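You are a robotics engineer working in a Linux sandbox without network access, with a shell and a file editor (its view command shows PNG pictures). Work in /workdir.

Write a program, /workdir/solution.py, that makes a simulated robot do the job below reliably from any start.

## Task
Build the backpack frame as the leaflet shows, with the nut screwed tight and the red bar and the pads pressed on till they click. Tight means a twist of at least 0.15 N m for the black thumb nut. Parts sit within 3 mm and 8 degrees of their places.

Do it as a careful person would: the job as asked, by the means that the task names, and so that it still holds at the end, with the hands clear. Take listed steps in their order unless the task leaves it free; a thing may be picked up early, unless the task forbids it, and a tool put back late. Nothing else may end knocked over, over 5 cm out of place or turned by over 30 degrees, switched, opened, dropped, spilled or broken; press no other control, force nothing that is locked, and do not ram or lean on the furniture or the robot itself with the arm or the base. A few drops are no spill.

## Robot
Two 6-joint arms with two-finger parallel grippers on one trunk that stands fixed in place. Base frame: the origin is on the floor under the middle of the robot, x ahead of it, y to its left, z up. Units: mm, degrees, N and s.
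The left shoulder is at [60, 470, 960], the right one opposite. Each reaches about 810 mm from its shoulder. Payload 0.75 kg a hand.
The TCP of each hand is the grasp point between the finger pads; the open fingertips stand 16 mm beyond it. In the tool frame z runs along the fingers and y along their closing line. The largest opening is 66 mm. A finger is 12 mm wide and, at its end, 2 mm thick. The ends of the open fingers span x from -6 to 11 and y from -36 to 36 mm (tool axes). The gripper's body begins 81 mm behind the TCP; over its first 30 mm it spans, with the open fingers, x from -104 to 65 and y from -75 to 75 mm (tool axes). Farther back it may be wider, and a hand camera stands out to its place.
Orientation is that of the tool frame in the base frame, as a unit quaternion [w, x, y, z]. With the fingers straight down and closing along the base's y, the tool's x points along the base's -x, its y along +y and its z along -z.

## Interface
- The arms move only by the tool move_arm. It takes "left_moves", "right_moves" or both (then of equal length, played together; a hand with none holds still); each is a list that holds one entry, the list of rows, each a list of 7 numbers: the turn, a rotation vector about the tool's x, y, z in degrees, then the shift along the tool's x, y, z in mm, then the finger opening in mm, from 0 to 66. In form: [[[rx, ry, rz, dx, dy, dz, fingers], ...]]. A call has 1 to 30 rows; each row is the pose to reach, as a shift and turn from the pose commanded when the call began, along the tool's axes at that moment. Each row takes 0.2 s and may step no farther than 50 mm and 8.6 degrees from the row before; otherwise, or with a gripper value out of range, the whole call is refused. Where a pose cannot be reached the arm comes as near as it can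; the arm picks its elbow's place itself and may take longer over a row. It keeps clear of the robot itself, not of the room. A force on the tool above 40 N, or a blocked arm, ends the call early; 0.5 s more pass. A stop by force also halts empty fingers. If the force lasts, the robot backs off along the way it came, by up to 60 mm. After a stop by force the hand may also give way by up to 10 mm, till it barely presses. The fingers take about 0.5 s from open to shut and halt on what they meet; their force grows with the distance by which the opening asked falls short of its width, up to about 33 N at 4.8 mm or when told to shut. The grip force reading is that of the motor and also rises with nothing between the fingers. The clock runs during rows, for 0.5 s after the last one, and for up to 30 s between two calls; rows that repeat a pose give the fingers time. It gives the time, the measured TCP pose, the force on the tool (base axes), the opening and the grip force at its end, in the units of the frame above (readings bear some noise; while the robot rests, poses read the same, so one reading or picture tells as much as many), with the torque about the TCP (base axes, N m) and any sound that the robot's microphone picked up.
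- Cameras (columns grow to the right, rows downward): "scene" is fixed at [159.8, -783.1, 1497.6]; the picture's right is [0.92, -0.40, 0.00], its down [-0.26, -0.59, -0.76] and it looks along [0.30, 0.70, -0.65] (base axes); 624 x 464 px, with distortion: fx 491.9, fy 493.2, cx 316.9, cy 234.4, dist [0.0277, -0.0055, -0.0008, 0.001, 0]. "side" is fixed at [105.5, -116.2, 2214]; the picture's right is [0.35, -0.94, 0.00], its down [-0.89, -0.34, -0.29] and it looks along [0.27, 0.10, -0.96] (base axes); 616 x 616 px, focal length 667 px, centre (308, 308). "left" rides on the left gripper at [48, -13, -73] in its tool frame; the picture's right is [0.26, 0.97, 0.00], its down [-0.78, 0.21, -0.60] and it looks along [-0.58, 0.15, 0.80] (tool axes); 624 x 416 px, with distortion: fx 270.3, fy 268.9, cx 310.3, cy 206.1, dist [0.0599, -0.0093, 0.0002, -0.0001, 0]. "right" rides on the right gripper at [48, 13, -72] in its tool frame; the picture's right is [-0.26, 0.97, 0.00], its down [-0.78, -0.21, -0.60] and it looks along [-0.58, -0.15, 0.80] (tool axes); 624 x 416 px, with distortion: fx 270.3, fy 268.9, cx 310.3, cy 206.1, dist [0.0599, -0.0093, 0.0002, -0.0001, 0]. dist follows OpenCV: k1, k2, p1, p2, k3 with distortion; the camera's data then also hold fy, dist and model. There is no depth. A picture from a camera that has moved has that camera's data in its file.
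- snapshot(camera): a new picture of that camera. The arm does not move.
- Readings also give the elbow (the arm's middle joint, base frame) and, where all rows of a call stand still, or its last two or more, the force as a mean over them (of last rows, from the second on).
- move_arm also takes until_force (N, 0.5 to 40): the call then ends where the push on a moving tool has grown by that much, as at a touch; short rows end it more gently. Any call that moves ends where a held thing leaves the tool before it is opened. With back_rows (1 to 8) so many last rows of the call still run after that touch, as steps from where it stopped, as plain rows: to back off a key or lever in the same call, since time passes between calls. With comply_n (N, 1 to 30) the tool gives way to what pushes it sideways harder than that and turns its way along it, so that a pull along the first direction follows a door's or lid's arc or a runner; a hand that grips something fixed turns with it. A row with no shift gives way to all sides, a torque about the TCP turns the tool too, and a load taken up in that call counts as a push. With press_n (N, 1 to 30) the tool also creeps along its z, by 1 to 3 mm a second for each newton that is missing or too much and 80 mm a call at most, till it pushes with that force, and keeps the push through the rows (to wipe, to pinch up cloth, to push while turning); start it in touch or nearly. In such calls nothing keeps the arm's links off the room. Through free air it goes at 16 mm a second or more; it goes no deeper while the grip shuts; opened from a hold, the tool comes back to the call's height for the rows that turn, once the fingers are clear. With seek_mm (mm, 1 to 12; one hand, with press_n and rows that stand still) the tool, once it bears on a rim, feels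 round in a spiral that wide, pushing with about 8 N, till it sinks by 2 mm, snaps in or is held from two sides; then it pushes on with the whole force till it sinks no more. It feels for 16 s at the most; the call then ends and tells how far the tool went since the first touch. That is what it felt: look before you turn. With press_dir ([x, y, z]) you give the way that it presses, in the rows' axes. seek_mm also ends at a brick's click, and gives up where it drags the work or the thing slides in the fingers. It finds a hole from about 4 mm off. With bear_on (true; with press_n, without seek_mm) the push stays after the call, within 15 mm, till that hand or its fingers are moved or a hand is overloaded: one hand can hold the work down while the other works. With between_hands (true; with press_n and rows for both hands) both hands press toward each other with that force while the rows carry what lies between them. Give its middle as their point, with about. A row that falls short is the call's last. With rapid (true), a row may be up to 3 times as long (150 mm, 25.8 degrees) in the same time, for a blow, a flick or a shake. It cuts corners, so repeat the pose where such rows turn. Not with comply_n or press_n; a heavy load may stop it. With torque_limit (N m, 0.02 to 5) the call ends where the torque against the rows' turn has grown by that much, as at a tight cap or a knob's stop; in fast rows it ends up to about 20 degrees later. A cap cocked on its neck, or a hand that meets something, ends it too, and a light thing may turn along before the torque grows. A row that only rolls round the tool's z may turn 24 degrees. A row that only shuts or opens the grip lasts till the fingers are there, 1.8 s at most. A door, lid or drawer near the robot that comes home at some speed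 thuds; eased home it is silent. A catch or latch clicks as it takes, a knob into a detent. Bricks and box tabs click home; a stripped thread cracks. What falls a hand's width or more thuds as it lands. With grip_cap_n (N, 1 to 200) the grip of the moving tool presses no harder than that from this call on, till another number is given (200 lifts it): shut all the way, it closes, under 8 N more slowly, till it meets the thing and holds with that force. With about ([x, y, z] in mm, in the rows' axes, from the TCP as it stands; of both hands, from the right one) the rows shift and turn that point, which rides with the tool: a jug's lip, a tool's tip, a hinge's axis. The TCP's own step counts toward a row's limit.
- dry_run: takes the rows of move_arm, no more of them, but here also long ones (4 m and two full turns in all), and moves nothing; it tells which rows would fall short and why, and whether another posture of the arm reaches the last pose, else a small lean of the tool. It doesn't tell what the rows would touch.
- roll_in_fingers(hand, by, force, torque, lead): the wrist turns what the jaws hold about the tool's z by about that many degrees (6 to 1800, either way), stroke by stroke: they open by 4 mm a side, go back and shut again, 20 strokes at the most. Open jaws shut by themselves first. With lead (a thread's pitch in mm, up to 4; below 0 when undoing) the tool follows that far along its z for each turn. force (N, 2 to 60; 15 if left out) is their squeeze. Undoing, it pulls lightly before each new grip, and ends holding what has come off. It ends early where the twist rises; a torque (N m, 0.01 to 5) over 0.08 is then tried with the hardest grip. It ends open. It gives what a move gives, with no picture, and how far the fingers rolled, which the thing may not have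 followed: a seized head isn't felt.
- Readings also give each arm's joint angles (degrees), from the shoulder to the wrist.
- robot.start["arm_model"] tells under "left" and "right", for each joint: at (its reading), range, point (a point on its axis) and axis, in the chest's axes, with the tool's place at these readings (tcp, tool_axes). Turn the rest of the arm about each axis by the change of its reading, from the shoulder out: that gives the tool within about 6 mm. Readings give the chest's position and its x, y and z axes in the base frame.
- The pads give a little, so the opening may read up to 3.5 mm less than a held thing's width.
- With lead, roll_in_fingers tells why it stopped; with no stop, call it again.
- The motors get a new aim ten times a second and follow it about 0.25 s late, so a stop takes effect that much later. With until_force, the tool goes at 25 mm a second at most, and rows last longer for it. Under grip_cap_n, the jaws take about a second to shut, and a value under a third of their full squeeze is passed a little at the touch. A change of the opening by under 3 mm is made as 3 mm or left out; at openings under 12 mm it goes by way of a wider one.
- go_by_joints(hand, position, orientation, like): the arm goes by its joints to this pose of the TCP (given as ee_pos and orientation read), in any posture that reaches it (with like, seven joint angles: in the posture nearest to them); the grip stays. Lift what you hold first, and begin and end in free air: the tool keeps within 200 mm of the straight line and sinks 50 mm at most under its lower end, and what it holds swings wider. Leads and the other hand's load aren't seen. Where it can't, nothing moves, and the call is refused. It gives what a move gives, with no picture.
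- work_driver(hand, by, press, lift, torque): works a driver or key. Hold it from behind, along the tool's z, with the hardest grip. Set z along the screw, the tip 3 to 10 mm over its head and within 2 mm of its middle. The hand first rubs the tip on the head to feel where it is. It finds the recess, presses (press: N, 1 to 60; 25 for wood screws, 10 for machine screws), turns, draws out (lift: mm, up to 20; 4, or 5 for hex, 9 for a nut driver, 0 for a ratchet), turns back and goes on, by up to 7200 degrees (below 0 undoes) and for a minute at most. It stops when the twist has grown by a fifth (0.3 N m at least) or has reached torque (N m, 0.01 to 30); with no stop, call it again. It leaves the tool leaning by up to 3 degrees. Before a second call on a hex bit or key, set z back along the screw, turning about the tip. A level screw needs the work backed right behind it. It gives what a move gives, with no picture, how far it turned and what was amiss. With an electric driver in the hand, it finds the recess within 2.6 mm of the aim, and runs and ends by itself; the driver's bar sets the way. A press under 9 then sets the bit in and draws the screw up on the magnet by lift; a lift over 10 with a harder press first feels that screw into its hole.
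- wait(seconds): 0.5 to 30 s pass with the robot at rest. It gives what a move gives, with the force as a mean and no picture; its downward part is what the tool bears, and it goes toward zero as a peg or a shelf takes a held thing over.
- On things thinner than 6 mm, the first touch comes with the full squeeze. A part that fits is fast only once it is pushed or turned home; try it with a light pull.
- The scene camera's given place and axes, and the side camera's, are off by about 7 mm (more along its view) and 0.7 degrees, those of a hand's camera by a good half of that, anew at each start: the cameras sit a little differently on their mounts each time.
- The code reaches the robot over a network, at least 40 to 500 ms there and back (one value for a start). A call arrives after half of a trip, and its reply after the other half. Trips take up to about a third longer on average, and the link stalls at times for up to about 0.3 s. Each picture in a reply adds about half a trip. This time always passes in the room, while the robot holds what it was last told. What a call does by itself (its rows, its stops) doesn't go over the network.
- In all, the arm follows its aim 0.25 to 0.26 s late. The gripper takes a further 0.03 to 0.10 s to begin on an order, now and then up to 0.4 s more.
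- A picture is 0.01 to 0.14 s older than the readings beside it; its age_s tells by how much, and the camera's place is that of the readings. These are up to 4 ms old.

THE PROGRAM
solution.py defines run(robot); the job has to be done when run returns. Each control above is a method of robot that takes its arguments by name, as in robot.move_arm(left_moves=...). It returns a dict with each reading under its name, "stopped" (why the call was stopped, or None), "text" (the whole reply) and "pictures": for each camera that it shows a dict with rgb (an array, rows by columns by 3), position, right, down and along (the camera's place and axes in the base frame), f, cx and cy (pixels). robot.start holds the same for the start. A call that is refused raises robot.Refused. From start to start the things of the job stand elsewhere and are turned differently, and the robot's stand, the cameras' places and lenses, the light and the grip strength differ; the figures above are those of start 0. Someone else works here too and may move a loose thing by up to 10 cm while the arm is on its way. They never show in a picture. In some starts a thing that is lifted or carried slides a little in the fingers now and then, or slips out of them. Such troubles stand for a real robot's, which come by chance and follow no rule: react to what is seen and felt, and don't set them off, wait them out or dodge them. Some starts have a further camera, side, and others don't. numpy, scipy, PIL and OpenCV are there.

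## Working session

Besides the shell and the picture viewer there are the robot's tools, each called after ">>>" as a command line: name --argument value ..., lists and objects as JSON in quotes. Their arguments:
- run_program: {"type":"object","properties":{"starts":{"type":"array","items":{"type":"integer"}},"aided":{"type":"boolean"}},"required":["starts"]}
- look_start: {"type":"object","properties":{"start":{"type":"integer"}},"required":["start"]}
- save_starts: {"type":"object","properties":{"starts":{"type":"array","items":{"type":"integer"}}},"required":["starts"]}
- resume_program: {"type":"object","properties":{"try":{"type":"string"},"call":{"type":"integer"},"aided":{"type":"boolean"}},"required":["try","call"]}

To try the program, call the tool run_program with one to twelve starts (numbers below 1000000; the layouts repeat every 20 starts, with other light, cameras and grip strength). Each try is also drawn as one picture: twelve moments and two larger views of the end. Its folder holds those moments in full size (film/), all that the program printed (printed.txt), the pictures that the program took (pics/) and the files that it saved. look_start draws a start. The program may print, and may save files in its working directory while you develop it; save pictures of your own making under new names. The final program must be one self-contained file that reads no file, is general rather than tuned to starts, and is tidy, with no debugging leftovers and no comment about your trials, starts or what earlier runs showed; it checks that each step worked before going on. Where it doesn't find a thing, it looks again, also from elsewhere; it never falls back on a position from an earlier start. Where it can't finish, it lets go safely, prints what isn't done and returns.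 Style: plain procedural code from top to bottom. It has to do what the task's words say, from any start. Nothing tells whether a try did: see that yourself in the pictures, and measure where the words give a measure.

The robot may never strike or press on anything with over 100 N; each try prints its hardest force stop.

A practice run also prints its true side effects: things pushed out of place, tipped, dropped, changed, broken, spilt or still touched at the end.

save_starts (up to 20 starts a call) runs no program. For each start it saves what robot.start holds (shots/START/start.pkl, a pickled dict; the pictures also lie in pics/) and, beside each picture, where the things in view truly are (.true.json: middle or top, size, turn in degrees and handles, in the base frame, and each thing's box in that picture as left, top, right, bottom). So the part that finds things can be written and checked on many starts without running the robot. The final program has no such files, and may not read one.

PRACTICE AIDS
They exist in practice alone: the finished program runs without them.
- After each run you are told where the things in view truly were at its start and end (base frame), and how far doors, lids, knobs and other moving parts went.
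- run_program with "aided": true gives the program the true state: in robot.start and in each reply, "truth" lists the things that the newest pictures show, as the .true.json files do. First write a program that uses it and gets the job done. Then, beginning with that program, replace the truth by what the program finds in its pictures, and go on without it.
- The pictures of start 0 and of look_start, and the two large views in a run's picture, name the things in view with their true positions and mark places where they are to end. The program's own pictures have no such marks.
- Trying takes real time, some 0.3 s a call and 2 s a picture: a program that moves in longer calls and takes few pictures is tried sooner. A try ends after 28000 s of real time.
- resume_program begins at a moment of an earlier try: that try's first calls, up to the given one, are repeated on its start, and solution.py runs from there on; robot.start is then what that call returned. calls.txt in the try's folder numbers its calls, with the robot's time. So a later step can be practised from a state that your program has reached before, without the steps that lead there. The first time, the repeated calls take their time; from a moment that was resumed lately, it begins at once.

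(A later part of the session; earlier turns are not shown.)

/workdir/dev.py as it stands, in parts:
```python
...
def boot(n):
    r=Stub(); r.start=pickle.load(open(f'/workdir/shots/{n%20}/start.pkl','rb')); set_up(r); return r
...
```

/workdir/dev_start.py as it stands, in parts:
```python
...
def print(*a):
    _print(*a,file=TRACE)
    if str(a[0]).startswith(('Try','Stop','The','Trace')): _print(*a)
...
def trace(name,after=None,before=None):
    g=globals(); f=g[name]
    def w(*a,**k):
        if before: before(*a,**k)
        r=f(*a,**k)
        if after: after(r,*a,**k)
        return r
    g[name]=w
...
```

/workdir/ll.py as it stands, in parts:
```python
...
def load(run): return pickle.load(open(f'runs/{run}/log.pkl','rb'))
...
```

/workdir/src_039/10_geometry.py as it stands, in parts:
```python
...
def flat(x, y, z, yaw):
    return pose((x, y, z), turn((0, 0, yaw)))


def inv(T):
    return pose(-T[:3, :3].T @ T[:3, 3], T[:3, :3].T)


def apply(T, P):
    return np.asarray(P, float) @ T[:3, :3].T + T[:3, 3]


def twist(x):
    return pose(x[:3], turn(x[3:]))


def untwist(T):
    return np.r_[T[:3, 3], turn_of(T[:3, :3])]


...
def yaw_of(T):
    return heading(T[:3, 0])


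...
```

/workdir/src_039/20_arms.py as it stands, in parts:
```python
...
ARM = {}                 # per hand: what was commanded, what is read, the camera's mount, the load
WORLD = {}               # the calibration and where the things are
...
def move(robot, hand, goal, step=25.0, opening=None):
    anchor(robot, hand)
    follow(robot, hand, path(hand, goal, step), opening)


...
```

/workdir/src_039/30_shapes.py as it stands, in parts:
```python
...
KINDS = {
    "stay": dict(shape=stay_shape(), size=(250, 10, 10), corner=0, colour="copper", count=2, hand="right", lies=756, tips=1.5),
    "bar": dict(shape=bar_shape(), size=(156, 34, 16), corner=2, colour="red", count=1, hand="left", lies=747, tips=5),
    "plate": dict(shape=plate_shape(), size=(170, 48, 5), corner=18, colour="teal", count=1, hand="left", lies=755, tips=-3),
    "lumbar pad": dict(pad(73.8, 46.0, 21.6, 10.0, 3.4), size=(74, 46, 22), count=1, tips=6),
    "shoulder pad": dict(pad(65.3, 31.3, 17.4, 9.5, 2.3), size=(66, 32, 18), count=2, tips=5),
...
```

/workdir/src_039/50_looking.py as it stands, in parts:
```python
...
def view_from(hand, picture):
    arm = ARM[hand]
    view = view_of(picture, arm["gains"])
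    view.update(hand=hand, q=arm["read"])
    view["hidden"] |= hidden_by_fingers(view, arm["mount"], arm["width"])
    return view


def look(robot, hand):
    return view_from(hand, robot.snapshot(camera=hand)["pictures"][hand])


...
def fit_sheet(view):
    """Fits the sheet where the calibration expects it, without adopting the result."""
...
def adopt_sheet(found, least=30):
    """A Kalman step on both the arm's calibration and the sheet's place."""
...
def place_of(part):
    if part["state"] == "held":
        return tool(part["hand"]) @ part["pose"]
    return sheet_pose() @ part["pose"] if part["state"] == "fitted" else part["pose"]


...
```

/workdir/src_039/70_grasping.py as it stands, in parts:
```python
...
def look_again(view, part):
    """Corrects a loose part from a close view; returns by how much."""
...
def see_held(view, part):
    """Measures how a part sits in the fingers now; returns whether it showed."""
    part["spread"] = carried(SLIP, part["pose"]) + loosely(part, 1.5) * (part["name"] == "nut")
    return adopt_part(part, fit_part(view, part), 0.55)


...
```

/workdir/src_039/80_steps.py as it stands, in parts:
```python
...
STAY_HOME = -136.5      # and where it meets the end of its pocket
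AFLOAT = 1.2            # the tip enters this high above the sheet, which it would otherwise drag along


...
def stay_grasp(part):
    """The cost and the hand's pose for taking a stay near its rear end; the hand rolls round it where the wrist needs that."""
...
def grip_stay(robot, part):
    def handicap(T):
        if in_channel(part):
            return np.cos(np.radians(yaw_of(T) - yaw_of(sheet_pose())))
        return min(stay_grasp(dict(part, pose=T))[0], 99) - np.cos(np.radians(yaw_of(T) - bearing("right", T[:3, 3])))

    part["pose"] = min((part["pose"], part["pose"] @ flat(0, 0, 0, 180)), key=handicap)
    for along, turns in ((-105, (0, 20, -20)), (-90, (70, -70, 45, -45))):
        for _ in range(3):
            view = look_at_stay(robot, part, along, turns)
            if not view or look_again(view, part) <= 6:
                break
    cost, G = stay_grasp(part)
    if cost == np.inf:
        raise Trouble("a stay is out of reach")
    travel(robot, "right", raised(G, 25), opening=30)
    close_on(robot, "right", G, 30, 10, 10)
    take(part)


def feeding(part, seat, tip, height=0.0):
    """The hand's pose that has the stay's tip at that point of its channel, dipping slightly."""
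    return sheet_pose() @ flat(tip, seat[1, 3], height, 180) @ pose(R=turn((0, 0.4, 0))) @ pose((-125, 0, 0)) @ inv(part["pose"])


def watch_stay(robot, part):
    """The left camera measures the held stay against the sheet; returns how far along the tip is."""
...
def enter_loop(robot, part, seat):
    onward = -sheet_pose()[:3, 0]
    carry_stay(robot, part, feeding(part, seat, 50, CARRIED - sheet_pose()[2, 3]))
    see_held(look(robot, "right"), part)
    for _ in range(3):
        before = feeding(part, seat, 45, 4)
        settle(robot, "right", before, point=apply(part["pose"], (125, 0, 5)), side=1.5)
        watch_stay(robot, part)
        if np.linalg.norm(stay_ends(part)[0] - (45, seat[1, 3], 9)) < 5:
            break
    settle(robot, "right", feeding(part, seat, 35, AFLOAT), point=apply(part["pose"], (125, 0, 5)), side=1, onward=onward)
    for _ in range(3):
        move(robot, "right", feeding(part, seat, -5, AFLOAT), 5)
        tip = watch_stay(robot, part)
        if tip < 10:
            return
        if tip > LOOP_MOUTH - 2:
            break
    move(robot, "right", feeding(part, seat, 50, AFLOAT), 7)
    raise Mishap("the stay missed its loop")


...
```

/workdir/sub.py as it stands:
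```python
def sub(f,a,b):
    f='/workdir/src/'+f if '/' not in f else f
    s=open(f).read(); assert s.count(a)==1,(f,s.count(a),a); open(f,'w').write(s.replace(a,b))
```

```bash
cd /workdir && cat src/60_survey.py src/65_planning.py
```

```text
# ---------------------------------------------------------------- getting about and looking round

CLEAR = 825.0     # the height at which empty fingers pass over everything on the table
CARRIED = 790.0   # the same for the underside of a part, kept low in case it slips out


def lowest(part):
    return min(apply(place_of(part), piece["V"])[:, 2].min() for piece in part["shape"])


def passing_height(hand):
    part = ARM[hand]["holds"]
    return CLEAR if part is None else CARRIED + max(tool(hand)[2, 3] - lowest(part), 18)


def rise(robot, hand):
    now, clear = tool(hand), passing_height(hand)
    if now[2, 3] < clear - 3:
        move(robot, hand, raised(now, clear - now[2, 3]), 10)


def travel(robot, hand, goal, opening=None):
    """Up, across and down to goal."""
    clear = passing_height(hand)
    if np.linalg.norm((goal - tool(hand))[:2, 3]) > 15 or miss_of(hand, goal)[2] > 10:
        rise(robot, hand)
        if goal[2, 3] < clear - 3:
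            move(robot, hand, raised(goal, clear - goal[2, 3]), opening=opening)
    move(robot, hand, goal, 25 if goal[2, 3] > clear - 3 else 10, opening)


def bearing(hand, p):
    return heading(np.subtract(p[:2], ARM[hand]["shoulder"][:2]))


def vantage(hand, target, distance, yaw, lean=0):
    """A pose from which the camera sees target just beyond the fingertips, leaning out as far as the reach needs."""
    for out in range(lean, 61, 5):
        T = hand_pose((0, 0, 0), yaw, out, bearing(hand, target))
        T[:3, 3] = target - T[:3, :3] @ (48 - 0.25 * distance, 0, distance - 73)
        T[:3, 3] = np.maximum(T[:3, 3], (290, -np.inf, CLEAR - 10 + max(out - 25, 0)))
        if slack(hand, T) > 1:
            return T
    return None


def look_at(robot, hand, target, distance, yaw, lean=0):
    """A view of target with open fingers, or None if the arm has no place for it."""
    T = vantage(hand, np.asarray(target, float), distance, yaw, lean)
    if T is None:
        return None
    try:
        travel(robot, hand, T, opening=66)
    except Mishap:
        return None
    return look(robot, hand)


def park(robot, hand):
    goal = hand_pose((380, ARM[hand]["shoulder"][1] * 0.85, 930), 0)
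    if np.linalg.norm((goal - tool(hand))[:3, 3]) > 20:
        travel(robot, hand, goal)


def see_sheet(view, shift=0.5):
    """Updates the sheet, which may have slid by about shift, from a view."""
    for doubt, least in ((shift, 10), (shift + 12, 40)):
        before = WORLD["P"].copy()
        doubt_sheet(doubt, doubt / 2)
        if adopt_sheet(fit_sheet(view), least):
            return True
        WORLD["P"] = before
    return False


def check_sheet(view, shift=0.5):
    """The same, for steps that cannot go on if the sheet has gone elsewhere."""
    if not see_sheet(view, shift):
        WORLD["sheet lost"] = not find_sheet(view)
        raise Mishap("the sheet is not where it was")


def search_sheet(robot, hand):
    """Looks for the sheet from higher up, in widening circles."""
    middle = sheet_pose()[:3, 3] if WORLD["x"][50] else np.array([500, 0, TABLE])
    side = 1 if hand == "left" else -1
    for x, y, yaw in ((0, 0, 10), (0, 0, 60), (0, -130, 10), (0, 130, 10), (-100, 0, -20), (100, 0, 30)):
        view = look_at(robot, hand, middle + (x, y, 0), 320, -side * yaw)
        if view and (WORLD["x"][50] and see_sheet(view) or find_sheet(view)):
            return
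    raise Trouble("the frame sheet was not found")


def calibrate(robot, hand):
    """Looks at the sheet from several sides, which calibrates this arm."""
    side = 1 if hand == "left" else -1
    good = 0
    for k, (along, across, distance, yaw, lean) in enumerate((
            (40, -30, 290, 45, 0), (20, -90, 230, -10, 0), (60, 0, 170, -65, 5), (0, 20, 190, 20, 25), (80, -20, 160, 95, 0),
            (0, 0, 260, -30, 10), (40, 0, 220, 60, 15))):
        target = sheet_pose()[:3, 3] + (across, side * along, 0)
        view = look_at(robot, hand, target, distance, bearing(hand, target) + side * yaw, lean)
        if view and k == 0:
            find_mount(hand, view)
        if view and (adopt_sheet(fit_sheet(view)) or find_sheet(view)):
            WORLD["views"].append(view)
            good += 1
        if good == 5:
            return
    if good < 3:
        raise Trouble(f"the {hand} camera does not make out the frame sheet")


def survey(robot, hand, names, near=None):
    """Looks round the point near, then over this hand's side of the table, till these parts are found; returns the views."""
    side = 1 if hand == "left" else -1
    rounds = [(WORLD["home"], spots) for spots in (
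        ((60, 290, 0), (-40, 290, 0), (-150, 290, 0), (-60, 330, -70)), ((-120, 150, -60), (-100, 420, 0), (60, 200, -70), (60, 430, 40)),
        ((-130, 0, -30), (0, 0, 0), (130, 100, 0), (0, 300, -90), (-160, 300, 90)))]
    if near is not None:
        rounds = [(near, ((0, 0, 0), (-40, 0, -70))), (near, ((-90, 0, 0), (0, -80, 0), (0, 90, -60), (70, 0, 30)))] + rounds
    views = []
    for middle, spots in rounds:
        for x, y, yaw in spots:
            target = (middle[0] + x, middle[1] + side * y, TABLE + 3)
            views += filter(None, [look_at(robot, hand, target, 290 if middle is WORLD["home"] else 240, side * yaw)])
        for name, target in find_parts(views, names):
            if missing(name):
                ahead = bearing(hand, target)
                find_parts(list(filter(None, [look_at(robot, hand, target, 190, ahead + yaw) for yaw in (-40, 40)])), names)
        if not lacking(names):
            return views
    raise Trouble("not found: " + ", ".join(lacking(names)))


def look_round(robot):
    """Calibrates both arms, finds all parts and maps the table."""
    set_up(robot)
    seen = any(find_sheet(view_from(hand, robot.start["pictures"][hand])) for hand in ("right", "left"))
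    park(robot, "left")
    if not seen:
        search_sheet(robot, "right")
    for hand in ("right", "left"):
        calibrate(robot, hand)
        park(robot, hand)
    WORLD["home"] = sheet_place()
    for hand in HANDS:
        WORLD["views"] += survey(robot, hand, [name for name in KINDS if KINDS[name]["hand"] == hand])
        park(robot, hand)
    map_table(WORLD.pop("views"))


# ---------------------------------------------------------------- planning where the sheet lies

HANDLES = (-125.0, 11.0)    # the sheet is slid by the pocket or the loop of its near stay
HANDLE_SIDE = -62.0
STAY_LEAN = 20              # if they can, the fingers point this far along the stay that they hold


def spots(places, u, v):
    """Where the points (u, v) of a flat thing are when it lies at each of places (x, y, yaw)."""
    c, s = np.cos(np.radians(places[..., 2:])), np.sin(np.radians(places[..., 2:]))
    return np.stack([places[..., :1] + c * u - s * v, places[..., 1:2] + s * u + c * v], -1)


def rim_of(kind):
    corners = footprint(kind, np.eye(4))
    sides = [np.linspace(a, b, int(np.linalg.norm(b - a) / 12) + 1, endpoint=False) for a, b in zip(corners, np.roll(corners, -1, 0))]
    return np.vstack(sides)[::2 if kind["size"][0] < 100 else 1]


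def sheet_place():
    return WORLD["x"][[48, 49, 51]]


def stay_lane(places, seat):
    """The strip of table over which a stay is fed in."""
    return spots(places, np.arange(150, 311, 10), seat[1, 3])


def suits(job, places, room, more=0.0):
    """Whether a job can be done with the sheet at each of places."""
    name, seat = job
    u, v = seat[:2, 3]
    if name == "stay":
        held = ARM["right"]["holds"]
        behind = apply(inv(held["pose"]), (0, 0, -HAND_LENGTH))[0] if held else -100 - HAND_LENGTH * np.sin(np.radians(STAY_LEAN))
        wrist = spots(places, np.array([-15, 160]) - behind, v)
        return in_reach("right", wrist, more).all(-1) & (at_cells(room, stay_lane(places, seat)).min(-1) > 24 - more)
    borne = at_cells(WORLD["mat"], spots(places, u + (10 - more) * np.array([1, 1, -1, -1]), v + 35 * np.array([1, -1, 1, -1])))
    return in_reach("left", spots(places, u, v), more)[..., 0] & borne.all(-1)


def handles_in_reach(places, more=0.0):
    xy = spots(places, np.array(HANDLES), HANDLE_SIDE)
    out = xy - ARM["left"]["shoulder"][:2]
    return in_reach("left", xy, more) & (np.abs(wrap(np.degrees(np.arctan2(out[..., 1], out[..., 0])) - places[..., 2:])) < 145 + more)


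def route(room, worth):
    """The sheet's places along the cheapest way to a place of great worth; None if there is none."""
    steps = np.stack(np.mgrid[-17:18, -20:21, -20:21], -1)
    places, rim = sheet_place() + steps * (10, 10, 5), rim_of(SHEET).T
    clear, front = np.zeros((2,) + steps.shape[:3])
    for k, layer in enumerate(places):
        xy = spots(layer, *rim)
        clear[k], front[k] = at_cells(room, xy).min(-1), xy[..., 0].min(-1)
    borne = at_cells(room_in(~WORLD["mat"]), places[..., :2]) > 45
    usable = (clear > 3) & (front > 235) & borne & handles_in_reach(places).any(-1)
    usable |= (np.abs(steps).max(-1) < 3) & (clear >= clear[17, 20, 20]) & handles_in_reach(places, 18).any(-1)
    toll = np.where(usable, 1 + 0.08 * np.maximum(18 - clear, 0) ** 2, np.inf)
    toll[[0, -1]] = toll[:, [0, -1]] = toll[:, :, [0, -1]] = np.inf
    toll, edges = toll.ravel(), []
    nodes = np.flatnonzero(np.isfinite(toll))
    for step in steps[16:19, 19:22, 19:22].reshape(-1, 3)[14:]:
        beside = nodes + step @ (41 * 41, 41, 1)
        length = np.linalg.norm(step * (10, 10, 12)) * (toll[nodes] + toll[beside]) / 2
        edges.append(np.c_[nodes, beside, length][np.isfinite(length)])
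    a, b, length = np.vstack(edges).T
    graph = coo_matrix((length, (a.astype(int), b.astype(int))), (toll.size, toll.size))
    cost, before = csgraph.dijkstra(graph, directed=False, indices=toll.size // 2, return_predecessors=True)
    total = cost + 20 * toll - worth(places).ravel()
    way = [total.argmin()]
    while before[way[-1]] >= 0:
        way.append(before[way[-1]])
    return places.reshape(-1, 3)[way[::-1]] if np.isfinite(total.min()) else None


def route_for(jobs, room):
    """A route to where the first of these jobs can be done, and as many of the next as may be."""
    def worth(places):
        in_a_row = np.cumprod([suits(job, places, room) for job in jobs], 0).sum(0)
        return np.where(in_a_row > 0, 400.0 * in_a_row, -np.inf)

    return route(room, worth)


def room_for_sheet(parts):
    return room_in(WORLD["fixed"] | painted([footprint(part, part["pose"]) for part in parts]))
```

```bash
cd /workdir && cat src/70_grasping.py src/90_run.py; cat dev_start.py none.py drop.py pr.sh an.sh
```

```text
# ---------------------------------------------------------------- taking and laying down

REACH = 570.0        # how far from its shoulder a wrist may be while the hand presses
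FINGERTIP = np.array([3.3, 0.0, 15.7])
NUT_HOLD = np.array([2.0, 0.0, 15.7])     # the nut is held between the pads' middle and the last joint's axis
NUT_STROKE = (-120.0, 140.0)     # the last joint's readings at both ends of a turn of the nut
SLIP = spread_of(3, 0.8, 3.5, 1.5, 4, 1)     # how a part may shift between the fingers, in the tool's frame


def in_reach(hand, xy, more=0.0):
    return (np.linalg.norm(xy - ARM[hand]["shoulder"][:2], axis=-1) < REACH + more) & (xy[..., 0] > 300 - more)


def loose_parts():
    return [part for part in WORLD["parts"] if part["state"] == "loose"]


def forget(part):
    """Gives a part up as lost, so that it is searched for before the work goes on."""
    WORLD["parts"] = [other for other in WORLD["parts"] if other is not part]
    WORLD["last seen " + part["name"]] = place_of(part)[:3, 3]
    if ARM[part["hand"]]["holds"] is part:
        ARM[part["hand"]]["holds"] = None


def shift_to_ends(view, stay):
    """How far along itself a stay lies from its pose, going by where its colour ends; the nearer end counts most."""
    points = apply(inv(camera(view)) @ stay["pose"], np.stack(np.mgrid[-205:206, -2:3:2, 5:6], -1)[:, :, 0])
    (_, seen, pixels), shown = in_sight(view, points), classes(view)
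    rod, bare = shown["copper"][pixels].any(1), (shown["ground"] | shown["sheet"])[pixels].all(1)
    votes = np.where(rod, 1, -1.0 * bare) * seen.all(1) * np.minimum(170 / np.linalg.norm(points[:, 1], axis=1), 1) ** 4
    shifts = np.arange(-80, 81)
    return shifts[np.argmax(np.convolve(votes, np.ones(251), "valid") - 0.3 * np.abs(shifts))]


def look_again(view, part):
    """Corrects a loose part from a close view; returns by how much."""
    ways = []
    for yaw in (0, 180) if part["name"] == "bar" else (0,):
        trial = dict(part, pose=part["pose"] @ flat(0, 0, 0, yaw), spread=part["spread"] + loosely(part, 2))
        WORLD["parts"] = [trial if other is part else other for other in WORLD["parts"]]
        found = fit_part(view, trial)
        WORLD["parts"] = [part if other is trial else other for other in WORLD["parts"]]
        if adopt_part(trial, found):
            ways.append((found["met"], np.linalg.norm(found["x"][:3]) + yaw, trial))
    if not ways:
        forget(part)
        raise Mishap(f"the {part['name']} is not where it was")
    _, change, best = max(ways, key=lambda way: way[0])
    part.update(best)
    shift = shift_to_ends(view, part) if part["name"] == "stay" else 0
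    if abs(shift) > 6:
        part.update(pose=part["pose"] @ pose((shift, 0, 0)), spread=loosely(part, 3))
    return max(change, abs(shift))


def ground(points):
    """The height of what lies under these points."""
    sheet = sheet_pose()
    on_sheet = (np.abs(apply(inv(sheet), points)[:, :2]) < (154, 94)).all(1)
    return sheet[2, 3] - 3 + np.maximum(3 * on_sheet, BOARD * at_cells(WORLD["by boards"], points[:, :2]))


def finger_points(G, opening):
    levels = np.array([finger(opening, side, back)[4:] for side in (-1, 1) for back in (15.7, 11, 6, 0, -8)])
    return apply(G, np.vstack([levels, (levels + np.roll(levels, 1, 1)) / 2]).reshape(-1, 3))


def gap_to_others(part, points):
    things = [(other["shape"], place_of(other)) for other in WORLD["parts"] if other is not part] + [(SHEET["shape"], sheet_pose())]
    return min((apply(inv(T), points) @ piece["planes"][:, :3].T + piece["planes"][:, 3]).max(1).min()
               for shape, T in things for piece in shape if "planes" in piece)


def grips(part):
    """Ways to take a part across its width, handiest first: the cost, the hand in the part's frame, and that without the roll."""
    length, width, height = part["size"]
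    is_round, out = length == width, []
    hand = pose((0, 0, 0), FINGERS_DOWN) @ pose(-(NUT_HOLD if is_round else FINGERTIP))
    for spin in range(0, 360, 30 if is_round else 180):
        for offset in (0,) if is_round else (0, -7, 7, -14, 14):
            for lean in range(-32, 33, 8):
                for roll in range(-20, 21, 10) if height > 10 else (0,):
                    at, leant = flat(offset, 0, part["tips"], spin), pose(R=turn((0, lean, 0))) @ hand
                    out.append((abs(offset) / 7 + abs(lean) / 12 + abs(roll) / 6, at @ pose(R=turn((roll, 0, 0))) @ leant, at @ leant))
    return sorted(out, key=lambda grip: grip[0])


def lookout(seat):
    """The last joint's reading at which the camera over the nut's seat looks up the sheet, or as nearly as a stroke allows."""
    middle = np.mean(NUT_STROKE)
    return np.clip(middle + wrap(bearing("left", (sheet_pose() @ seat)[:3, 3]) - yaw_of(sheet_pose()) - middle), *NUT_STROKE)


def wound(seat, reading):
    """The nut's seat, turned so that the last joint has this reading over it."""
    centre = sheet_pose() @ seat
    return seat @ flat(0, 0, 0, bearing("left", centre[:3, 3]) - reading - yaw_of(centre))


def seats_for(part, seat):
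    """The seat in every turn that the part fits it in."""
    if part["name"] == "nut":
        return [wound(seat, lookout(seat))]
    return [seat] if part["name"] == "bar" else [seat, seat @ flat(0, 0, 0, 180)]


def seat_cost(part, seat, X):
    """How awkward it is to bring a part that sits at X in the left hand onto a seat; inf if it cannot be done."""
    if part["name"] == "nut":
        return 0.0 if tilt_of(X) > 173 and abs(X[0, 3] - NUT_HOLD[0]) < 3.5 else np.inf
    G = sheet_pose() @ seat @ inv(X)
    lean = 180 - tilt_of(G)
    return lean / 8 + abs(joints_for("left", G)[5]) / 200 if lean < 22 and slack("left", G) > 0.5 else np.inf


def choose_grasp(part, seat):
    """The hand's pose and opening that take a loose part clear of its neighbours, if possible ready for its seat."""
    T = part["pose"]
    if tilt_of(T) < np.clip(220 / part["size"][1], 4, 9):
        centre = pose((0, 0, part["size"][2] / 2))
        T = levelled(T @ centre) @ inv(centre)
    best = (np.inf, None, None)
    for cost, grip, squared in grips(part):
        if cost > best[0]:
            break
        G = T @ grip
        lean = 180 - tilt_of(G)
        if lean > 34 or G[0, 3] < 280 or slack("left", G) < 0.5:
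            continue
        cost += lean / 15 + abs(joints_for("left", G)[5]) / 200
        if seat is not None:
            cost += min(8, *(seat_cost(part, way, inv(squared)) for way in seats_for(part, seat)))
        for margin in (8, 5.5, 3.5):
            opening = part["size"][1] + 2 * margin
            points = finger_points(G, opening)
            lift = max(0, (ground(points) + 1.5 - points[:, 2]).max())
            if cost + lift / 2 + (8 - margin) / 3 < best[0]:
                tight = max(0, 3 - gap_to_others(part, points + lift * UP))
                best = min(best, (cost + lift / 2 + (8 - margin) / 3 + tight, raised(G, lift), opening), key=lambda choice: choice[0])
    if best[1] is None:
        raise Trouble(f"the {part['name']} is out of reach")
    return best[1:]


def close_on(robot, hand, G, opening, above, width):
    """Lowers the open fingers onto a grasp and shuts them on something of that width."""
    settle(robot, hand, raised(G, above), opening=opening)
    go_on(robot, hand, raised(G, above), G)
    if miss_of(hand, G)[1] < -np.clip(0.6 * above, 4, 6):
        raise Mishap("the fingers came down on something")
    if abs(set_fingers(robot, hand, 0) + 1 - width) > 3.5 + 0.03 * width:
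        raise Mishap("the fingers did not close as they should")


def take(part):
    """Books a part as held, squared and centred by the flat fingers."""
    arm, centre = ARM[part["hand"]], np.array([0, 0, part["size"][2] / 2])
    X = inv(tool(part["hand"])) @ part["pose"]
    if part["name"] == "nut":
        X = X @ flat(0, 0, 0, heading(-X[0]))
    R = turn(np.degrees(np.cross(X[:3, 1], (0, np.sign(X[1, 1]), 0)))) @ X[:3, :3]
    part.update(state="held", pose=pose(apply(X, centre) * (1, 0, 1) - R @ centre, R), gripped=arm["width"])
    arm["holds"] = part


def see_held(view, part):
    """Measures how a part sits in the fingers now; returns whether it showed."""
    part["spread"] = carried(SLIP, part["pose"]) + loosely(part, 1.5) * (part["name"] == "nut")
    return adopt_part(part, fit_part(view, part), 0.55)


def release(robot, part, state="loose"):
    """Opens the fingers a little and lifts them away."""
    arm, T = ARM[part["hand"]], place_of(part)
    part.update(state=state, pose=T if state == "loose" else inv(sheet_pose()) @ T, spread=loosely(part, 2))
    arm["holds"] = None
    set_fingers(robot, part["hand"], arm["width"] + 12)
    rise(robot, part["hand"])


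def pick(robot, part, seat=None):
    """Lifts a loose part with the left hand."""
    above = part["size"][2] - part["tips"] + 3
    for _ in range(3):
        travel(robot, "left", raised(choose_grasp(part, seat)[0], above + 18), opening=66)
        if look_again(look(robot, "left"), part) < 3:
            break
    G, opening = choose_grasp(part, seat)
    if miss_of("left", G)[2] > 10:
        travel(robot, "left", raised(G, above + 10))
    close_on(robot, "left", G, opening, above, part["size"][1])
    take(part)
    rise(robot, "left")


def lay_down(robot, part, kept_free=()):
    """Lays a held part on a bare patch of the mat, where upright fingers reach it again."""
    hand, T = part["hand"], place_of(part)
    taken = [footprint(SHEET, sheet_pose()), *kept_free] + [footprint(other, other["pose"]) for other in loose_parts()]
    room = room_in(WORLD["fixed"] | painted(taken) | ~WORLD["mat"])
    length, width, _ = part["size"]
    rim = np.vstack([rim_of(part), [(along, side * (width / 2 + 6)) for along in (-8, 8) for side in (-1, 1)]])
    cells = MAP_XY[::3, ::3][in_reach(hand, MAP_XY[::3, ::3], -10) & (room[::3, ::3] > width / 2 + 2)]
    places = np.array([(x, y, yaw) for x, y in cells for yaw in range(0, 360, 15)]).reshape(-1, 3)
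    clear = at_cells(room, spots(places, *rim.T)).min(1)
    cost = np.linalg.norm(places[:, :2] - T[:2, 3], axis=1) / 100 + np.abs(wrap(places[:, 2] - yaw_of(T))) / 200 - np.minimum(clear, 18) / 3
    drop = min(lowest(part), finger_points(tool(hand), width)[:, 2].min()) - sheet_pose()[2, 3] + 1.5
    for x, y, yaw in places[clear > 2][np.argsort(cost[clear > 2])][:3000]:
        G = flat(x, y, T[2, 3] - drop, yaw) @ inv(levelled(T)) @ tool(hand)
        if slack(hand, G) > 2:
            travel(robot, hand, raised(G, 12))
            move(robot, hand, G, 3)
            release(robot, part)
            part.update(pose=flat(x, y, sheet_pose()[2, 3] - 3, yaw), spread=loosely(part, 3))
            return
    raise Trouble(f"there is no room to lay the {part['name']} down")


# ---------------------------------------------------------------- the whole job

# The leaflet's order: each part, and its seat in the sheet's frame.
JOBS = (("stay", flat(-11.5, -62, 0, 180)), ("stay", flat(-11.5, 62, 0, 180)), ("bar", flat(122, 0, 0, 90)),
        ("plate", flat(-82, 0, 13, 90)), ("nut", flat(-82, 0, 19, 0)), ("lumbar pad", flat(-18, 0, 0, 90)),
        ("shoulder pad", flat(62, 27, 0, 0)), ("shoulder pad", flat(62, -27, 0, 0)))
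STEPS = {"stay": insert_stay, "bar": press_on, "plate": lay_plate, "nut": screw_nut, "lumbar pad": press_on, "shoulder pad": press_on}


def draw_back(robot):
    """Lifts both hands clear after a mishap; a part that is still held well stays in the fingers."""
    for hand in HANDS:
        arm = ARM[hand]
        part = arm["holds"]
        if part and arm["width"] < part["gripped"] - 4:
            forget(part)
        elif part and part["name"] == "stay" and in_channel(part):
            release(robot, part)
        if not arm["holds"] and arm["opening"] == 0:
            set_fingers(robot, hand, min(arm["width"] + 12, 66))
        rise(robot, hand)


def find_missing(robot):
    """Searches for whatever was not where it was expected."""
    if WORLD.pop("sheet lost", False):
        search_sheet(robot, "right" if ARM["left"]["holds"] else "left")
        if ARM["left"]["holds"]:
            park(robot, "right")
    for name in lacking(KINDS):
        hand = KINDS[name]["hand"]
        park(robot, "left" if hand == "right" else "right")
        survey(robot, hand, [name], WORLD["last seen " + name])


def fit_next(robot, jobs):
    name, seat = jobs[0]
    find_missing(robot)
    if not ARM["left"]["holds"]:
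        bring_sheet(robot, jobs)
    if name != "stay":
        park(robot, "right")
    try:
        STEPS[name](robot, name, seat)
    except Awkward:
        lay_down(robot, ARM["left"]["holds"])
        raise


def persist(robot, step, *arguments):
    """Does a step, drawing back and trying again after each mishap."""
    for attempt in range(10):
        try:
            if attempt:
                draw_back(robot)
            return step(robot, *arguments)
        except (Mishap, robot.Refused) as mishap:
            print(f"Trying again: {mishap}")
    raise Trouble("a step failed again and again")


def withdraw(robot):
    """Lays down whatever is still held and takes the hands away."""
    draw_back(robot)
    for hand in HANDS:
        if ARM[hand]["holds"]:
            lay_down(robot, ARM[hand]["holds"])
        park(robot, hand)


def run(robot):
    done = 0
    try:
        persist(robot, look_round)
        for done in range(len(JOBS)):
            persist(robot, fit_next, JOBS[done:])
        done = len(JOBS)
        persist(robot, put_sheet_back)
        print("The frame is built.")
    except Trouble as trouble:
        print(f"Stopped, as {trouble}. Not done: {', '.join(name for name, _ in JOBS[done:]) or 'putting the sheet back'}.")
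    try:
        persist(robot, withdraw)
    except Trouble as trouble:
        print(f"The hands could not be cleared, as {trouble}.")
import pickle, time, base64, zlib, traceback
np.set_printoptions(suppress=True,linewidth=170,precision=1,floatmode='fixed',sign=' ')
TN={'stay':'frame stay','bar':'top bar','plate':'hip plate','nut':'thumb nut','lumbar pad':'lumbar','shoulder pad':'shoulder','sheet':'frame sheet'}
TRACE=open('trace.txt','w',buffering=1); _print=print
def print(*a):
    _print(*a,file=TRACE)
    if str(a[0]).startswith(('Try','Stop','The','Trace')): _print(*a)
class Rec:
    def __init__(s,robot): s.r=robot; s.start=robot.start; s.Refused=robot.Refused; s.log=[]; s.n=globals().get('CALL0',0); s.truth=None; s.t=0; s.F=None; s.tq=[]
    def __getattr__(s,name):
        def f(**k):
            try: rep=getattr(s.r,name)(**k)
            except s.r.Refused as e: print('   < REFUSED',name,e); s.n+=1; raise
            s.n+=1; s.t=rep.get('t',s.t)
            if name=='snapshot': s.truth=rep.get('truth'); s.log.append((s.n,name,k,dict(rep),state(False)))
            else:
                s.tq.append(rep['left_wrist_torque'][2])
                s.F={h:np.array(rep[h+'_force']) for h in HANDS}
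                x=[l for l in rep['text'].split('\n') if not l.startswith(('left_','right_','chest','t:','left joints','right joints')) and l.strip()]
                if globals().get('VERBOSE'): note(dict(rep,heard='')); h=VERBOSE; print('      .',s.n,name,'w',rep[h+'_gripper_width'],'gf',rep[h+'_gripper_force'],'tcp',(inv(sheet_pose())@tool(h))[:3,3],'q5 %.0f'%ARM[h]['read'][5],'F',s.F[h],'tq',rep[h+'_wrist_torque'])
                if x or rep.get('stopped'): print('   <',s.n,name,x,'w',rep['left_gripper_width'],rep['right_gripper_width'])
            return rep
        return f
def state(full=True):
    W={k:v for k,v in WORLD.items() if k!='views' and (full or k in('x','P','parts'))}
    A={h:dict(a) for h,a in ARM.items()}
    keep=[(p,p.pop('shape')) for p in WORLD.get('parts',[])]
    try: return pickle.dumps((W,A))
    finally:
        for p,sh in keep: p['shape']=sh
def check(name):
    pickle.dump((R.n,state()),open(f'state_{name}.pkl','wb')); print('checkpoint',name,R.n,'t',R.t)
def restore(robot):
    W,A=pickle.loads(zlib.decompress(base64.b64decode(STATE))); WORLD.update(W); ARM.update(A); WORLD['views']=[]
    for p in WORLD['parts']: p.update(KINDS[p['name']])
def tru(name): return ' '.join('%s/%s/%s'%([round(c) for c in t['centre']],round(t.get('yaw',0)),t.get('tilt')) for t in (R.truth or []) if TN[name] in t['name'])
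def pp(T): return '%s/%.1f/%.1f'%(T[:3,3],yaw_of(T),tilt_of(T))
def brief(f): return 'none' if not f else '%d %.2f %s'%(f['met'],f['share'],f['x'])
def trace(name,after=None,before=None):
    g=globals(); f=g[name]
    def w(*a,**k):
        if before: before(*a,**k)
        r=f(*a,**k)
        if after: after(r,*a,**k)
        return r
    g[name]=w
LAST={}
trace('fit_sheet',lambda r,*a: LAST.update(sheet=r)); trace('fit_part',lambda r,*a: LAST.update(part=r))
trace('see_sheet',lambda r,*a: print('   %d sheet'%R.n,r,brief(LAST.get('sheet')),'->',WORLD['x'][SHEET_AT],tru('sheet')))
trace('see_held',lambda r,v,p: print('   %d held'%R.n,r,brief(LAST['part']),'X',p['pose'][:3,3],p['pose'][:2,2]*57,'w',ARM[p['hand']]['width'],'|',tru(p['name']) if p['name']!='stay' else ''))
trace('look_again',lambda r,v,p: print('   %d again'%R.n,p['name'],brief(LAST['part']),'%.1f'%r,pp(p['pose']),'|',tru(p['name'])))
trace('seated',lambda r,rb,p,s: print('   %d seated'%R.n,brief(LAST['part']),r,'|',tru(p['name'])))
trace('watch_stay',lambda r,rb,p: print('   %d stay'%R.n,brief(LAST['part']),*stay_ends(p),'F',R.F['right']))
trace('see_both',lambda r,rb,p,s: print('      off',offset(p,s)))
trace('slide',before=lambda rb,P: print('  slide',P[0],P[-1],len(P)))
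trace('close_on',lambda r,rb,h,G,o,ab,w: print('   %d grip'%R.n,'miss',np.array(miss_of(h,G)),'open',o,'lean %.0f'%(180-tilt_of(G)),'w',ARM[h]['width'],'q5 %.0f'%ARM[h]['read'][5]))
trace('lower',lambda r,rb,p,s,*a: print('   %d lowered'%R.n,offset(p,s),'F',R.F['left'],'q5 %.0f'%ARM['left']['read'][5]))
trace('turn_nut',lambda r,rb,f,s,*a: print('   %d turned %s'%(R.n,r),' '.join('%.2f'%t for t in R.tq[-6:-1] if f>5),'q5 %.0f'%ARM['left']['read'][5],'tcp',(inv(sheet_pose())@tool('left'))[:3,3]))
trace('release',before=lambda rb,p,*a: print('   %d release'%R.n,pp(inv(sheet_pose())@place_of(p))))
trace('lay_down',lambda r,rb,p,*a: print('  laid down',p['name'],pp(p['pose'])))
trace('search_sheet',before=lambda *a: print('  search sheet'))
trace('survey',lambda r,rb,h,names,*a: print('  survey',h,len(r),*['\n     %s %s %.2f'%(p['name'],pp(p['pose']),p['score']) for p in WORLD['parts'] if p['name'] in names and p['state']=='loose']))
def _job(rb,step,*a):
    if step is fit_next: WORLD['job']=8-len(a[0]); print('====',a[0][0][0]); check('job%d'%WORLD['job'])
    if step is put_sheet_back: WORLD['job']=8; check('job8')
trace('persist',before=_job)
real_run=run
def run(robot):
    global R
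    R=Rec(robot)
    try:
        if 'STATE' not in globals(): real_run(R)
        else:
            restore(R); note(R.start)
            if 'main' in globals(): main(R)
            else:
                for k in range(WORLD['job'],globals().get('UNTIL',8)): persist(R,fit_next,JOBS[k:])
                if 'UNTIL' not in globals(): persist(R,put_sheet_back); persist(R,withdraw)
    except Exception: print(traceback.format_exc())
    finally: pickle.dump(R.log,open('log.pkl','wb'))

TESTED=set(); _follow=follow; DROP_P=0.6
def follow(robot,hand,poses,opening=None):
    global RNG
    if 'RNG' not in globals(): RNG=np.random.default_rng(int(R.start['pictures']['left']['rgb'][::9,::9].sum()))
    part=ARM[hand]['holds']
    if part and WORLD['job'] not in TESTED and np.linalg.norm((poses[-1]-poses[0])[:2,3])>80 and not (part['name']=='stay' and lowest(part)<770):
        TESTED.add(WORLD['job'])
        if RNG.random()<DROP_P:
            k=min(int(RNG.random()**0.8*1.15*len(poses))+1,len(poses))
            _follow(robot,hand,poses[:k],opening)
            print('Trying a drop of the',part['name'],'at',k,'of',len(poses),pp(inv(sheet_pose())@place_of(part)),'call',R.n)
            send(robot,hand,[ARM[hand]['command']],ARM[hand]['width']+6,rest=3)
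            send(robot,hand,[ARM[hand]['command']],0)
            raise Mishap('drop failed')
    _follow(robot,hand,poses,opening)
#!/bin/bash
d=${1:-$(ls -d runs/* | tail -1)}; cat $d/trace.txt | sed 's/np.float64//g; s/array//g' | cut -c1-${2:-330}
#!/bin/bash
for r in runs/$1_*; do echo "== $r"; ./pr.sh $r 170 | grep "Trying again\|Stopped\|Traceback\|REFUSED\|laid down\|search sheet\|[dt] False\|  < .*\(stop\|reach\|thud\|crack\|left the\)"; done
```

```bash
cd /workdir && cat t5.py; cat dev.py; cat sub.py; ls runs | tail -30
```

```text
import glob,pickle,re
exec(open('dev.py').read()); boot(0)
rows=[]
for d in sorted(glob.glob('runs/03[59]*')+glob.glob('runs/028*')):
    L=pickle.load(open(d+'/log.pkl','rb')); prev=None
    tr=open(d+'/trace.txt').read()
    for i,(n,name,k,rep,st) in enumerate(L[:-1]):
        W,A=pickle.loads(st); h=A['right']['holds']
        if h and k['camera']=='right' and not pickle.loads(L[i-1][4])[1]['right']['holds']:
            W2,A2=pickle.loads(L[i+1][4]); h2=A2['right']['holds']
            if not h2: continue
            def depth(X): 
                p=apply(inv(X),(8.3,0,15.7)); return 5-p[2]
            m=re.findall(r'(\d+) again stay.*?\] [\d.]+ \[(.*?)\]/(.*?)/(.*?) ',tr); m=[x for x in m if int(x[0])<n][-1]
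            g=[x for x in re.findall(r'(\d+) grip miss \[(.*?)\]',tr) if int(x[0])<n][-1]
            z=float(m[1].split()[2])
            rows.append((z,float(g[1].split()[1]),depth(h['pose']),depth(h2['pose'])))
            print(d[5:],n,'z %.1f tilt %s along %s booked %.1f seen %.1f'%(z,m[3],g[1].split()[1],*rows[-1][2:]))
r=np.array(rows); r=r[r[:,0]>750]; print(r.mean(0),r.std(0)); print(np.corrcoef(r.T))
import glob,pickle,sys,time,ll,json
for f in sorted(glob.glob('/workdir/src/*.py')): exec(compile(open(f).read(),f,'exec'))
np.set_printoptions(suppress=True,linewidth=180,precision=2,floatmode='fixed',sign=' ')
class Stub: pass
def boot(n):
    r=Stub(); r.start=pickle.load(open(f'/workdir/shots/{n%20}/start.pkl','rb')); set_up(r); return r
_refine=refine
def refine(view,shape,T,spread,others,x):
    r=_refine(view,shape,T,spread,others,x)
    if r:
        o=outline(view,shape,r['T'],others)
        if len(o['P']): off,q=find_edges(view,o,2); r.update(o=o,r=off,q=q)
    return r
def draw(view,res,im=None,k=1):
    if im is None: im=cv2.resize((255*(view['rgb']/255.)**0.7).astype(np.uint8),None,fx=k,fy=k,interpolation=cv2.INTER_CUBIC)
    if res is None: return im
    o=res['o'] if 'o' in res else res['_o'](); uv=project(view,apply(res['T'],o['P']))
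    for p,r,q in zip(uv,res['r'],res['q']):
        c=(0,255,0) if abs(r)<1 and q>.3 else (255,0,0)
        cv2.circle(im,(int((p[0]+.5)*k*8-4),int((p[1]+.5)*k*8-4)),int(5+2*k),c,-1,cv2.LINE_AA,3)
    return im
def truth(n): return json.load(open(glob.glob(f'/workdir/shots/{n%20}/pics/*scene*.true.json')[0]))['things']
def replay(run):
    """views of a recorded run, with the final calibration"""
    L=pickle.load(open(f'/workdir/runs/{run}/log.pkl','rb')); V=[]
    for n,name,k,rep,st in L:
        if name=='snapshot':
            W,A=pickle.loads(st); WORLD.update(W); ARM.update(A); [p.update(KINDS[p['name']]) for p in WORLD['parts']]; v=view_from(k['camera'],rep['pictures'][k['camera']]); v['n']=n; v['state']=st; v['truth']=rep.get('truth'); V.append(v)
    return V
def at(v):
    W,A=pickle.loads(v['state']); WORLD.update(W); ARM.update(A); ARM[v['hand']]['read']=v['q']; [p.update(KINDS[p['name']]) for p in WORLD['parts']]
def bright(v): return (255*np.clip(v['rgb']/np.percentile(v['rgb'],99.5),0,1)**.8).astype(np.uint8)
def crop(v,f,k=4,r=50,T=None):
    im=draw(v,f,k=k); c=np.clip(project(v,(f['T'] if T is None else T)[:3,3]).astype(int),0,(623,415))
    im=np.pad(im,((r*k,r*k),(r*k,r*k),(0,0)))
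    return im[c[1]*k:(c[1]+2*r)*k,c[0]*k:(c[0]+2*r)*k]
def sub(f,a,b):
    f='/workdir/src/'+f if '/' not in f else f
    s=open(f).read(); assert s.count(a)==1,(f,s.count(a),a); open(f,'w').write(s.replace(a,b))
033_start23
034_start23
034_start34
034_start41
034_start45
034_start46
034_start47
034_start52
034_start59
035_start61
035_start63
035_start64
035_start65
035_start66
035_start67
035_start71
035_start73
036_start66
037_start66
038_start66
039_start68
039_start69
039_start70
039_start72
039_start74
039_start75
039_start76
039_start77
040_start70
041_start66
```

```bash
cd /workdir && cat > t5b.py <<'E'
import glob,pickle,re
exec(open('dev.py').read()); boot(0)
rows=[]
import sys
for d in sorted(sum((glob.glob('runs/'+p+'*') for p in sys.argv[1:]),[])):
    L=pickle.load(open(d+'/log.pkl','rb'))
    tr=open(d+'/trace.txt').read()
    for i,(n,name,k,rep,st) in enumerate(L[:-1]):
        W,A=pickle.loads(st); h=A['right']['holds']
        if h and k['camera']=='right' and not pickle.loads(L[i-1][4])[1]['right']['holds']:
            W2,A2=pickle.loads(L[i+1][4]); h2=A2['right']['holds']
            if not h2: continue
            def depth(X): 
                p=apply(inv(X),(8.3,0,15.7)); return 5-p[2]
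            m=re.findall(r'(\d+) again stay.*?\] [\d.]+ \[(.*?)\]/(.*?)/(.*?) ',tr); m=[x for x in m if int(x[0])<n][-1]
            W0,A0=pickle.loads(L[i-1][4]); WORLD.update(W0); ARM.update(A0)
            for p in WORLD['parts']: p.update(KINDS[p['name']])
            v=view_from('right',L[i-1][3]['pictures']['right'])
            c=np.array([float(x) for x in m[1].split()])
            p=min((p for p in WORLD['parts'] if p['name']=='stay'),key=lambda p:np.linalg.norm(place_of(p)[:2,3]-c[:2]))
            if p['state']!='loose' or p['pose'][2,3]<751: continue
            look_again(v,p)
            zg=apply(p['pose'],(-100,0,5))[2]; zc=apply(p['pose'],(0,0,5))[2]; s=WORLD['x'][50]
            rows.append((zg,zc,s,zg-s,zg-zc,depth(h['pose']),depth(h2['pose']),depth(h['pose'])-depth(h2['pose'])))
            print(d[5:],n,np.array(rows[-1]))
r=np.array(rows); print(r.mean(0),r.std(0)); print(np.corrcoef(r.T)[-1])
for cols in ([0],[3],[4],[3,4]):
    X=np.c_[np.ones(len(r)),r[:,cols]-r[:,cols].mean(0)]; b=np.linalg.lstsq(X,r[:,-1],rcond=None)[0]; print(cols,b,(r[:,-1]-X@b).std())
E
python t5b.py 035 039 028
```

```text
028_start20 66 [ 765.02  763.20  743.16   21.86    1.82    4.32    2.51    1.81]
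028_start20 113 [ 765.76  764.02  743.32   22.44    1.74    4.19    2.47    1.72]
028_start22 58 [ 762.40  761.50  743.15   19.25    0.90    4.30    4.24    0.06]
028_start22 106 [ 763.08  761.85  743.32   19.75    1.23    4.33    3.23    1.10]
028_start23 58 [ 762.11  760.81  743.19   18.93    1.30    3.93    3.26    0.68]
028_start23 107 [ 763.32  761.59  743.26   20.06    1.73    3.72    2.08    1.64]
028_start29 60 [ 764.88  763.68  743.03   21.85    1.20    4.04    2.96    1.08]
028_start29 130 [ 765.04  761.58  743.17   21.87    3.47    4.34    3.15    1.19]
028_start30 60 [ 761.92  760.89  742.96   18.96    1.04    3.76    3.67    0.09]
028_start30 106 [ 762.40  761.02  743.09   19.31    1.38    4.17    3.78    0.39]
028_start32 63 [761.29 760.84 743.10  18.19   0.44   2.60   3.81  -1.21]
028_start32 117 [ 763.55  758.69  743.15   20.40    4.86    3.90    2.84    1.06]
028_start36 63 [760.48 759.86 743.08  17.40   0.62   3.44   4.57  -1.13]
028_start36 134 [ 762.22  760.96  743.13   19.09    1.26    4.70    4.53    0.17]
035_start61 58 [ 763.52  762.10  742.85   20.67    1.42    3.83    2.88    0.95]
035_start61 107 [ 763.98  761.84  742.99   20.99    2.14    3.76    2.21    1.56]
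035_start63 58 [ 764.46  762.60  743.28   21.18    1.86    3.90    2.48    1.42]
035_start63 106 [ 765.13  763.17  743.25   21.88    1.95    4.82    2.72    2.10]
035_start64 59 [761.28 759.99 743.19  18.09   1.29   5.72   5.75  -0.03]
035_start64 112 [761.99 760.66 743.28  18.71   1.33   3.94   4.02  -0.08]
035_start65 74 [762.10 760.82 743.06  19.04   1.28   3.90   3.93  -0.03]
035_start65 114 [ 762.49  761.24  743.08   19.40    1.25    4.54    4.27    0.28]
035_start66 59 [ 764.09  762.99  743.13   20.96    1.11    4.95    4.63    0.32]
035_start66 171 [ 764.47  762.81  743.15   21.32    1.65    3.81    3.60    0.21]
035_start67 58 [759.03 758.99 742.98  16.05   0.04   3.65   5.51  -1.86]
035_start67 96 [760.39 759.89 743.05  17.34   0.49   3.40   4.12  -0.72]
035_start71 58 [759.54 758.91 743.28  16.27   0.64   4.25   5.65  -1.40]
035_start73 74 [ 764.02  762.93  743.23   20.79    1.09    3.95    3.09    0.86]
035_start73 114 [ 764.61  763.27  743.27   21.34    1.34    5.09    3.98    1.10]
039_start68 72 [761.17 760.38 743.67  17.49   0.79   5.08   6.05  -0.97]
039_start68 121 [761.89 760.48 743.65  18.25   1.41   5.04   5.13  -0.09]
039_start69 60 [ 764.65  763.42  742.87   21.78    1.23    4.38    3.48    0.90]
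039_start69 104 [ 764.86  763.54  743.02   21.84    1.32    5.11    4.18    0.93]
039_start70 61 [759.66 759.33 743.11  16.54   0.33   3.04   4.16  -1.11]
039_start70 121 [760.95 760.01 743.32  17.63   0.94   3.34   3.52  -0.19]
039_start72 58 [ 764.30  762.65  743.17   21.13    1.65    4.24    2.34    1.90]
039_start72 122 [ 765.04  763.29  743.25   21.79    1.75    4.11    1.46    2.66]
039_start74 73 [ 763.98  762.44  743.08   20.90    1.54    3.28    2.37    0.91]
039_start74 118 [ 765.15  763.04  743.09   22.05    2.11    3.30    1.39    1.91]
039_start75 80 [ 762.78  761.64  743.08   19.71    1.14    2.91    2.49    0.42]
039_start75 128 [ 764.25  761.07  743.08   21.16    3.18    4.23    2.57    1.66]
039_start76 58 [760.54 760.08 743.21  17.33   0.47   4.51   5.09  -0.58]
039_start76 107 [ 761.80  760.80  743.28   18.52    1.01    2.71    2.19    0.53]
039_start77 63 [ 762.28  760.59  742.78   19.49    1.69    3.61    2.33    1.28]
039_start77 108 [ 763.63  761.50  742.86   20.77    2.13    4.10    2.32    1.78]
[ 762.92  761.49  743.15   19.77    1.43    4.05    3.49    0.56] [ 1.73  1.40  0.17  1.75  0.82  0.66  1.14  1.04]
[ 0.88  0.71 -0.12  0.88  0.65  0.15 -0.82  1.00]
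[0] [ 0.56  0.53] 0.4917848545290259
[3] [ 0.56  0.52] 0.4917834208886082
[4] [ 0.56  0.81] 0.7911370834053015
[3, 4] [ 0.56  0.46  0.23] 0.46717094032199374
```

```bash
cd /workdir && python - <<'E'
from sub import sub
sub('80_steps.py','''                break
    cost, G = stay_grasp(part)
''','''                break
    level = flat(*part["pose"][:2, 3], part["lies"], yaw_of(part["pose"]))
    off = untwist(inv(part["pose"]) @ level)
    if abs(off[2]) < 5 and np.linalg.norm(off[3:]) < 3.5:     # on its stand it lies more level than the pictures can tell
        part["pose"] = part["pose"] @ twist(0.65 * off)
    cost, G = stay_grasp(part)
''')
sub('80_steps.py','''AFLOAT = 1.2            # the tip enters this high above the sheet, which it would otherwise drag along
''','''AFLOAT = (0.3, 1.2, 1.2)     # the tip's height in successive pushes: too high it meets the loop, too low it drags the sheet
''')
sub('80_steps.py','''side=1.5)
        watch_stay(robot, part)
''','''side=1.5)
        view = look(robot, "right")
        adopt_sheet(fit_sheet(view))
        see_held(view, part)
        watch_stay(robot, part)
''')
sub('80_steps.py','''feeding(part, seat, 35, AFLOAT), point''','''feeding(part, seat, 35, AFLOAT[0]), point''')
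sub('80_steps.py','''    for _ in range(3):
        move(robot, "right", feeding(part, seat, -5, AFLOAT), 5)''','''    for height in AFLOAT:
        move(robot, "right", feeding(part, seat, -5, height), 5)''')
sub('80_steps.py','''feeding(part, seat, 50, AFLOAT), 7)''','''feeding(part, seat, 50, height), 7)''')
E
./mk.sh none.py && sed -n '/^def enter_loop/,/^def insert_stay/p' src/80_steps.py
```

```text
def enter_loop(robot, part, seat):
    onward = -sheet_pose()[:3, 0]
    carry_stay(robot, part, feeding(part, seat, 50, CARRIED - sheet_pose()[2, 3]))
    see_held(look(robot, "right"), part)
    for _ in range(3):
        before = feeding(part, seat, 45, 4)
        settle(robot, "right", before, point=apply(part["pose"], (125, 0, 5)), side=1.5)
        view = look(robot, "right")
        adopt_sheet(fit_sheet(view))
        see_held(view, part)
        watch_stay(robot, part)
        if np.linalg.norm(stay_ends(part)[0] - (45, seat[1, 3], 9)) < 5:
            break
    settle(robot, "right", feeding(part, seat, 35, AFLOAT[0]), point=apply(part["pose"], (125, 0, 5)), side=1, onward=onward)
    for height in AFLOAT:
        move(robot, "right", feeding(part, seat, -5, height), 5)
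        tip = watch_stay(robot, part)
        if tip < 10:
            return
        if tip > LOOP_MOUTH - 2:
            break
    move(robot, "right", feeding(part, seat, 50, height), 7)
    raise Mishap("the stay missed its loop")


def insert_stay(robot, name, seat):
```

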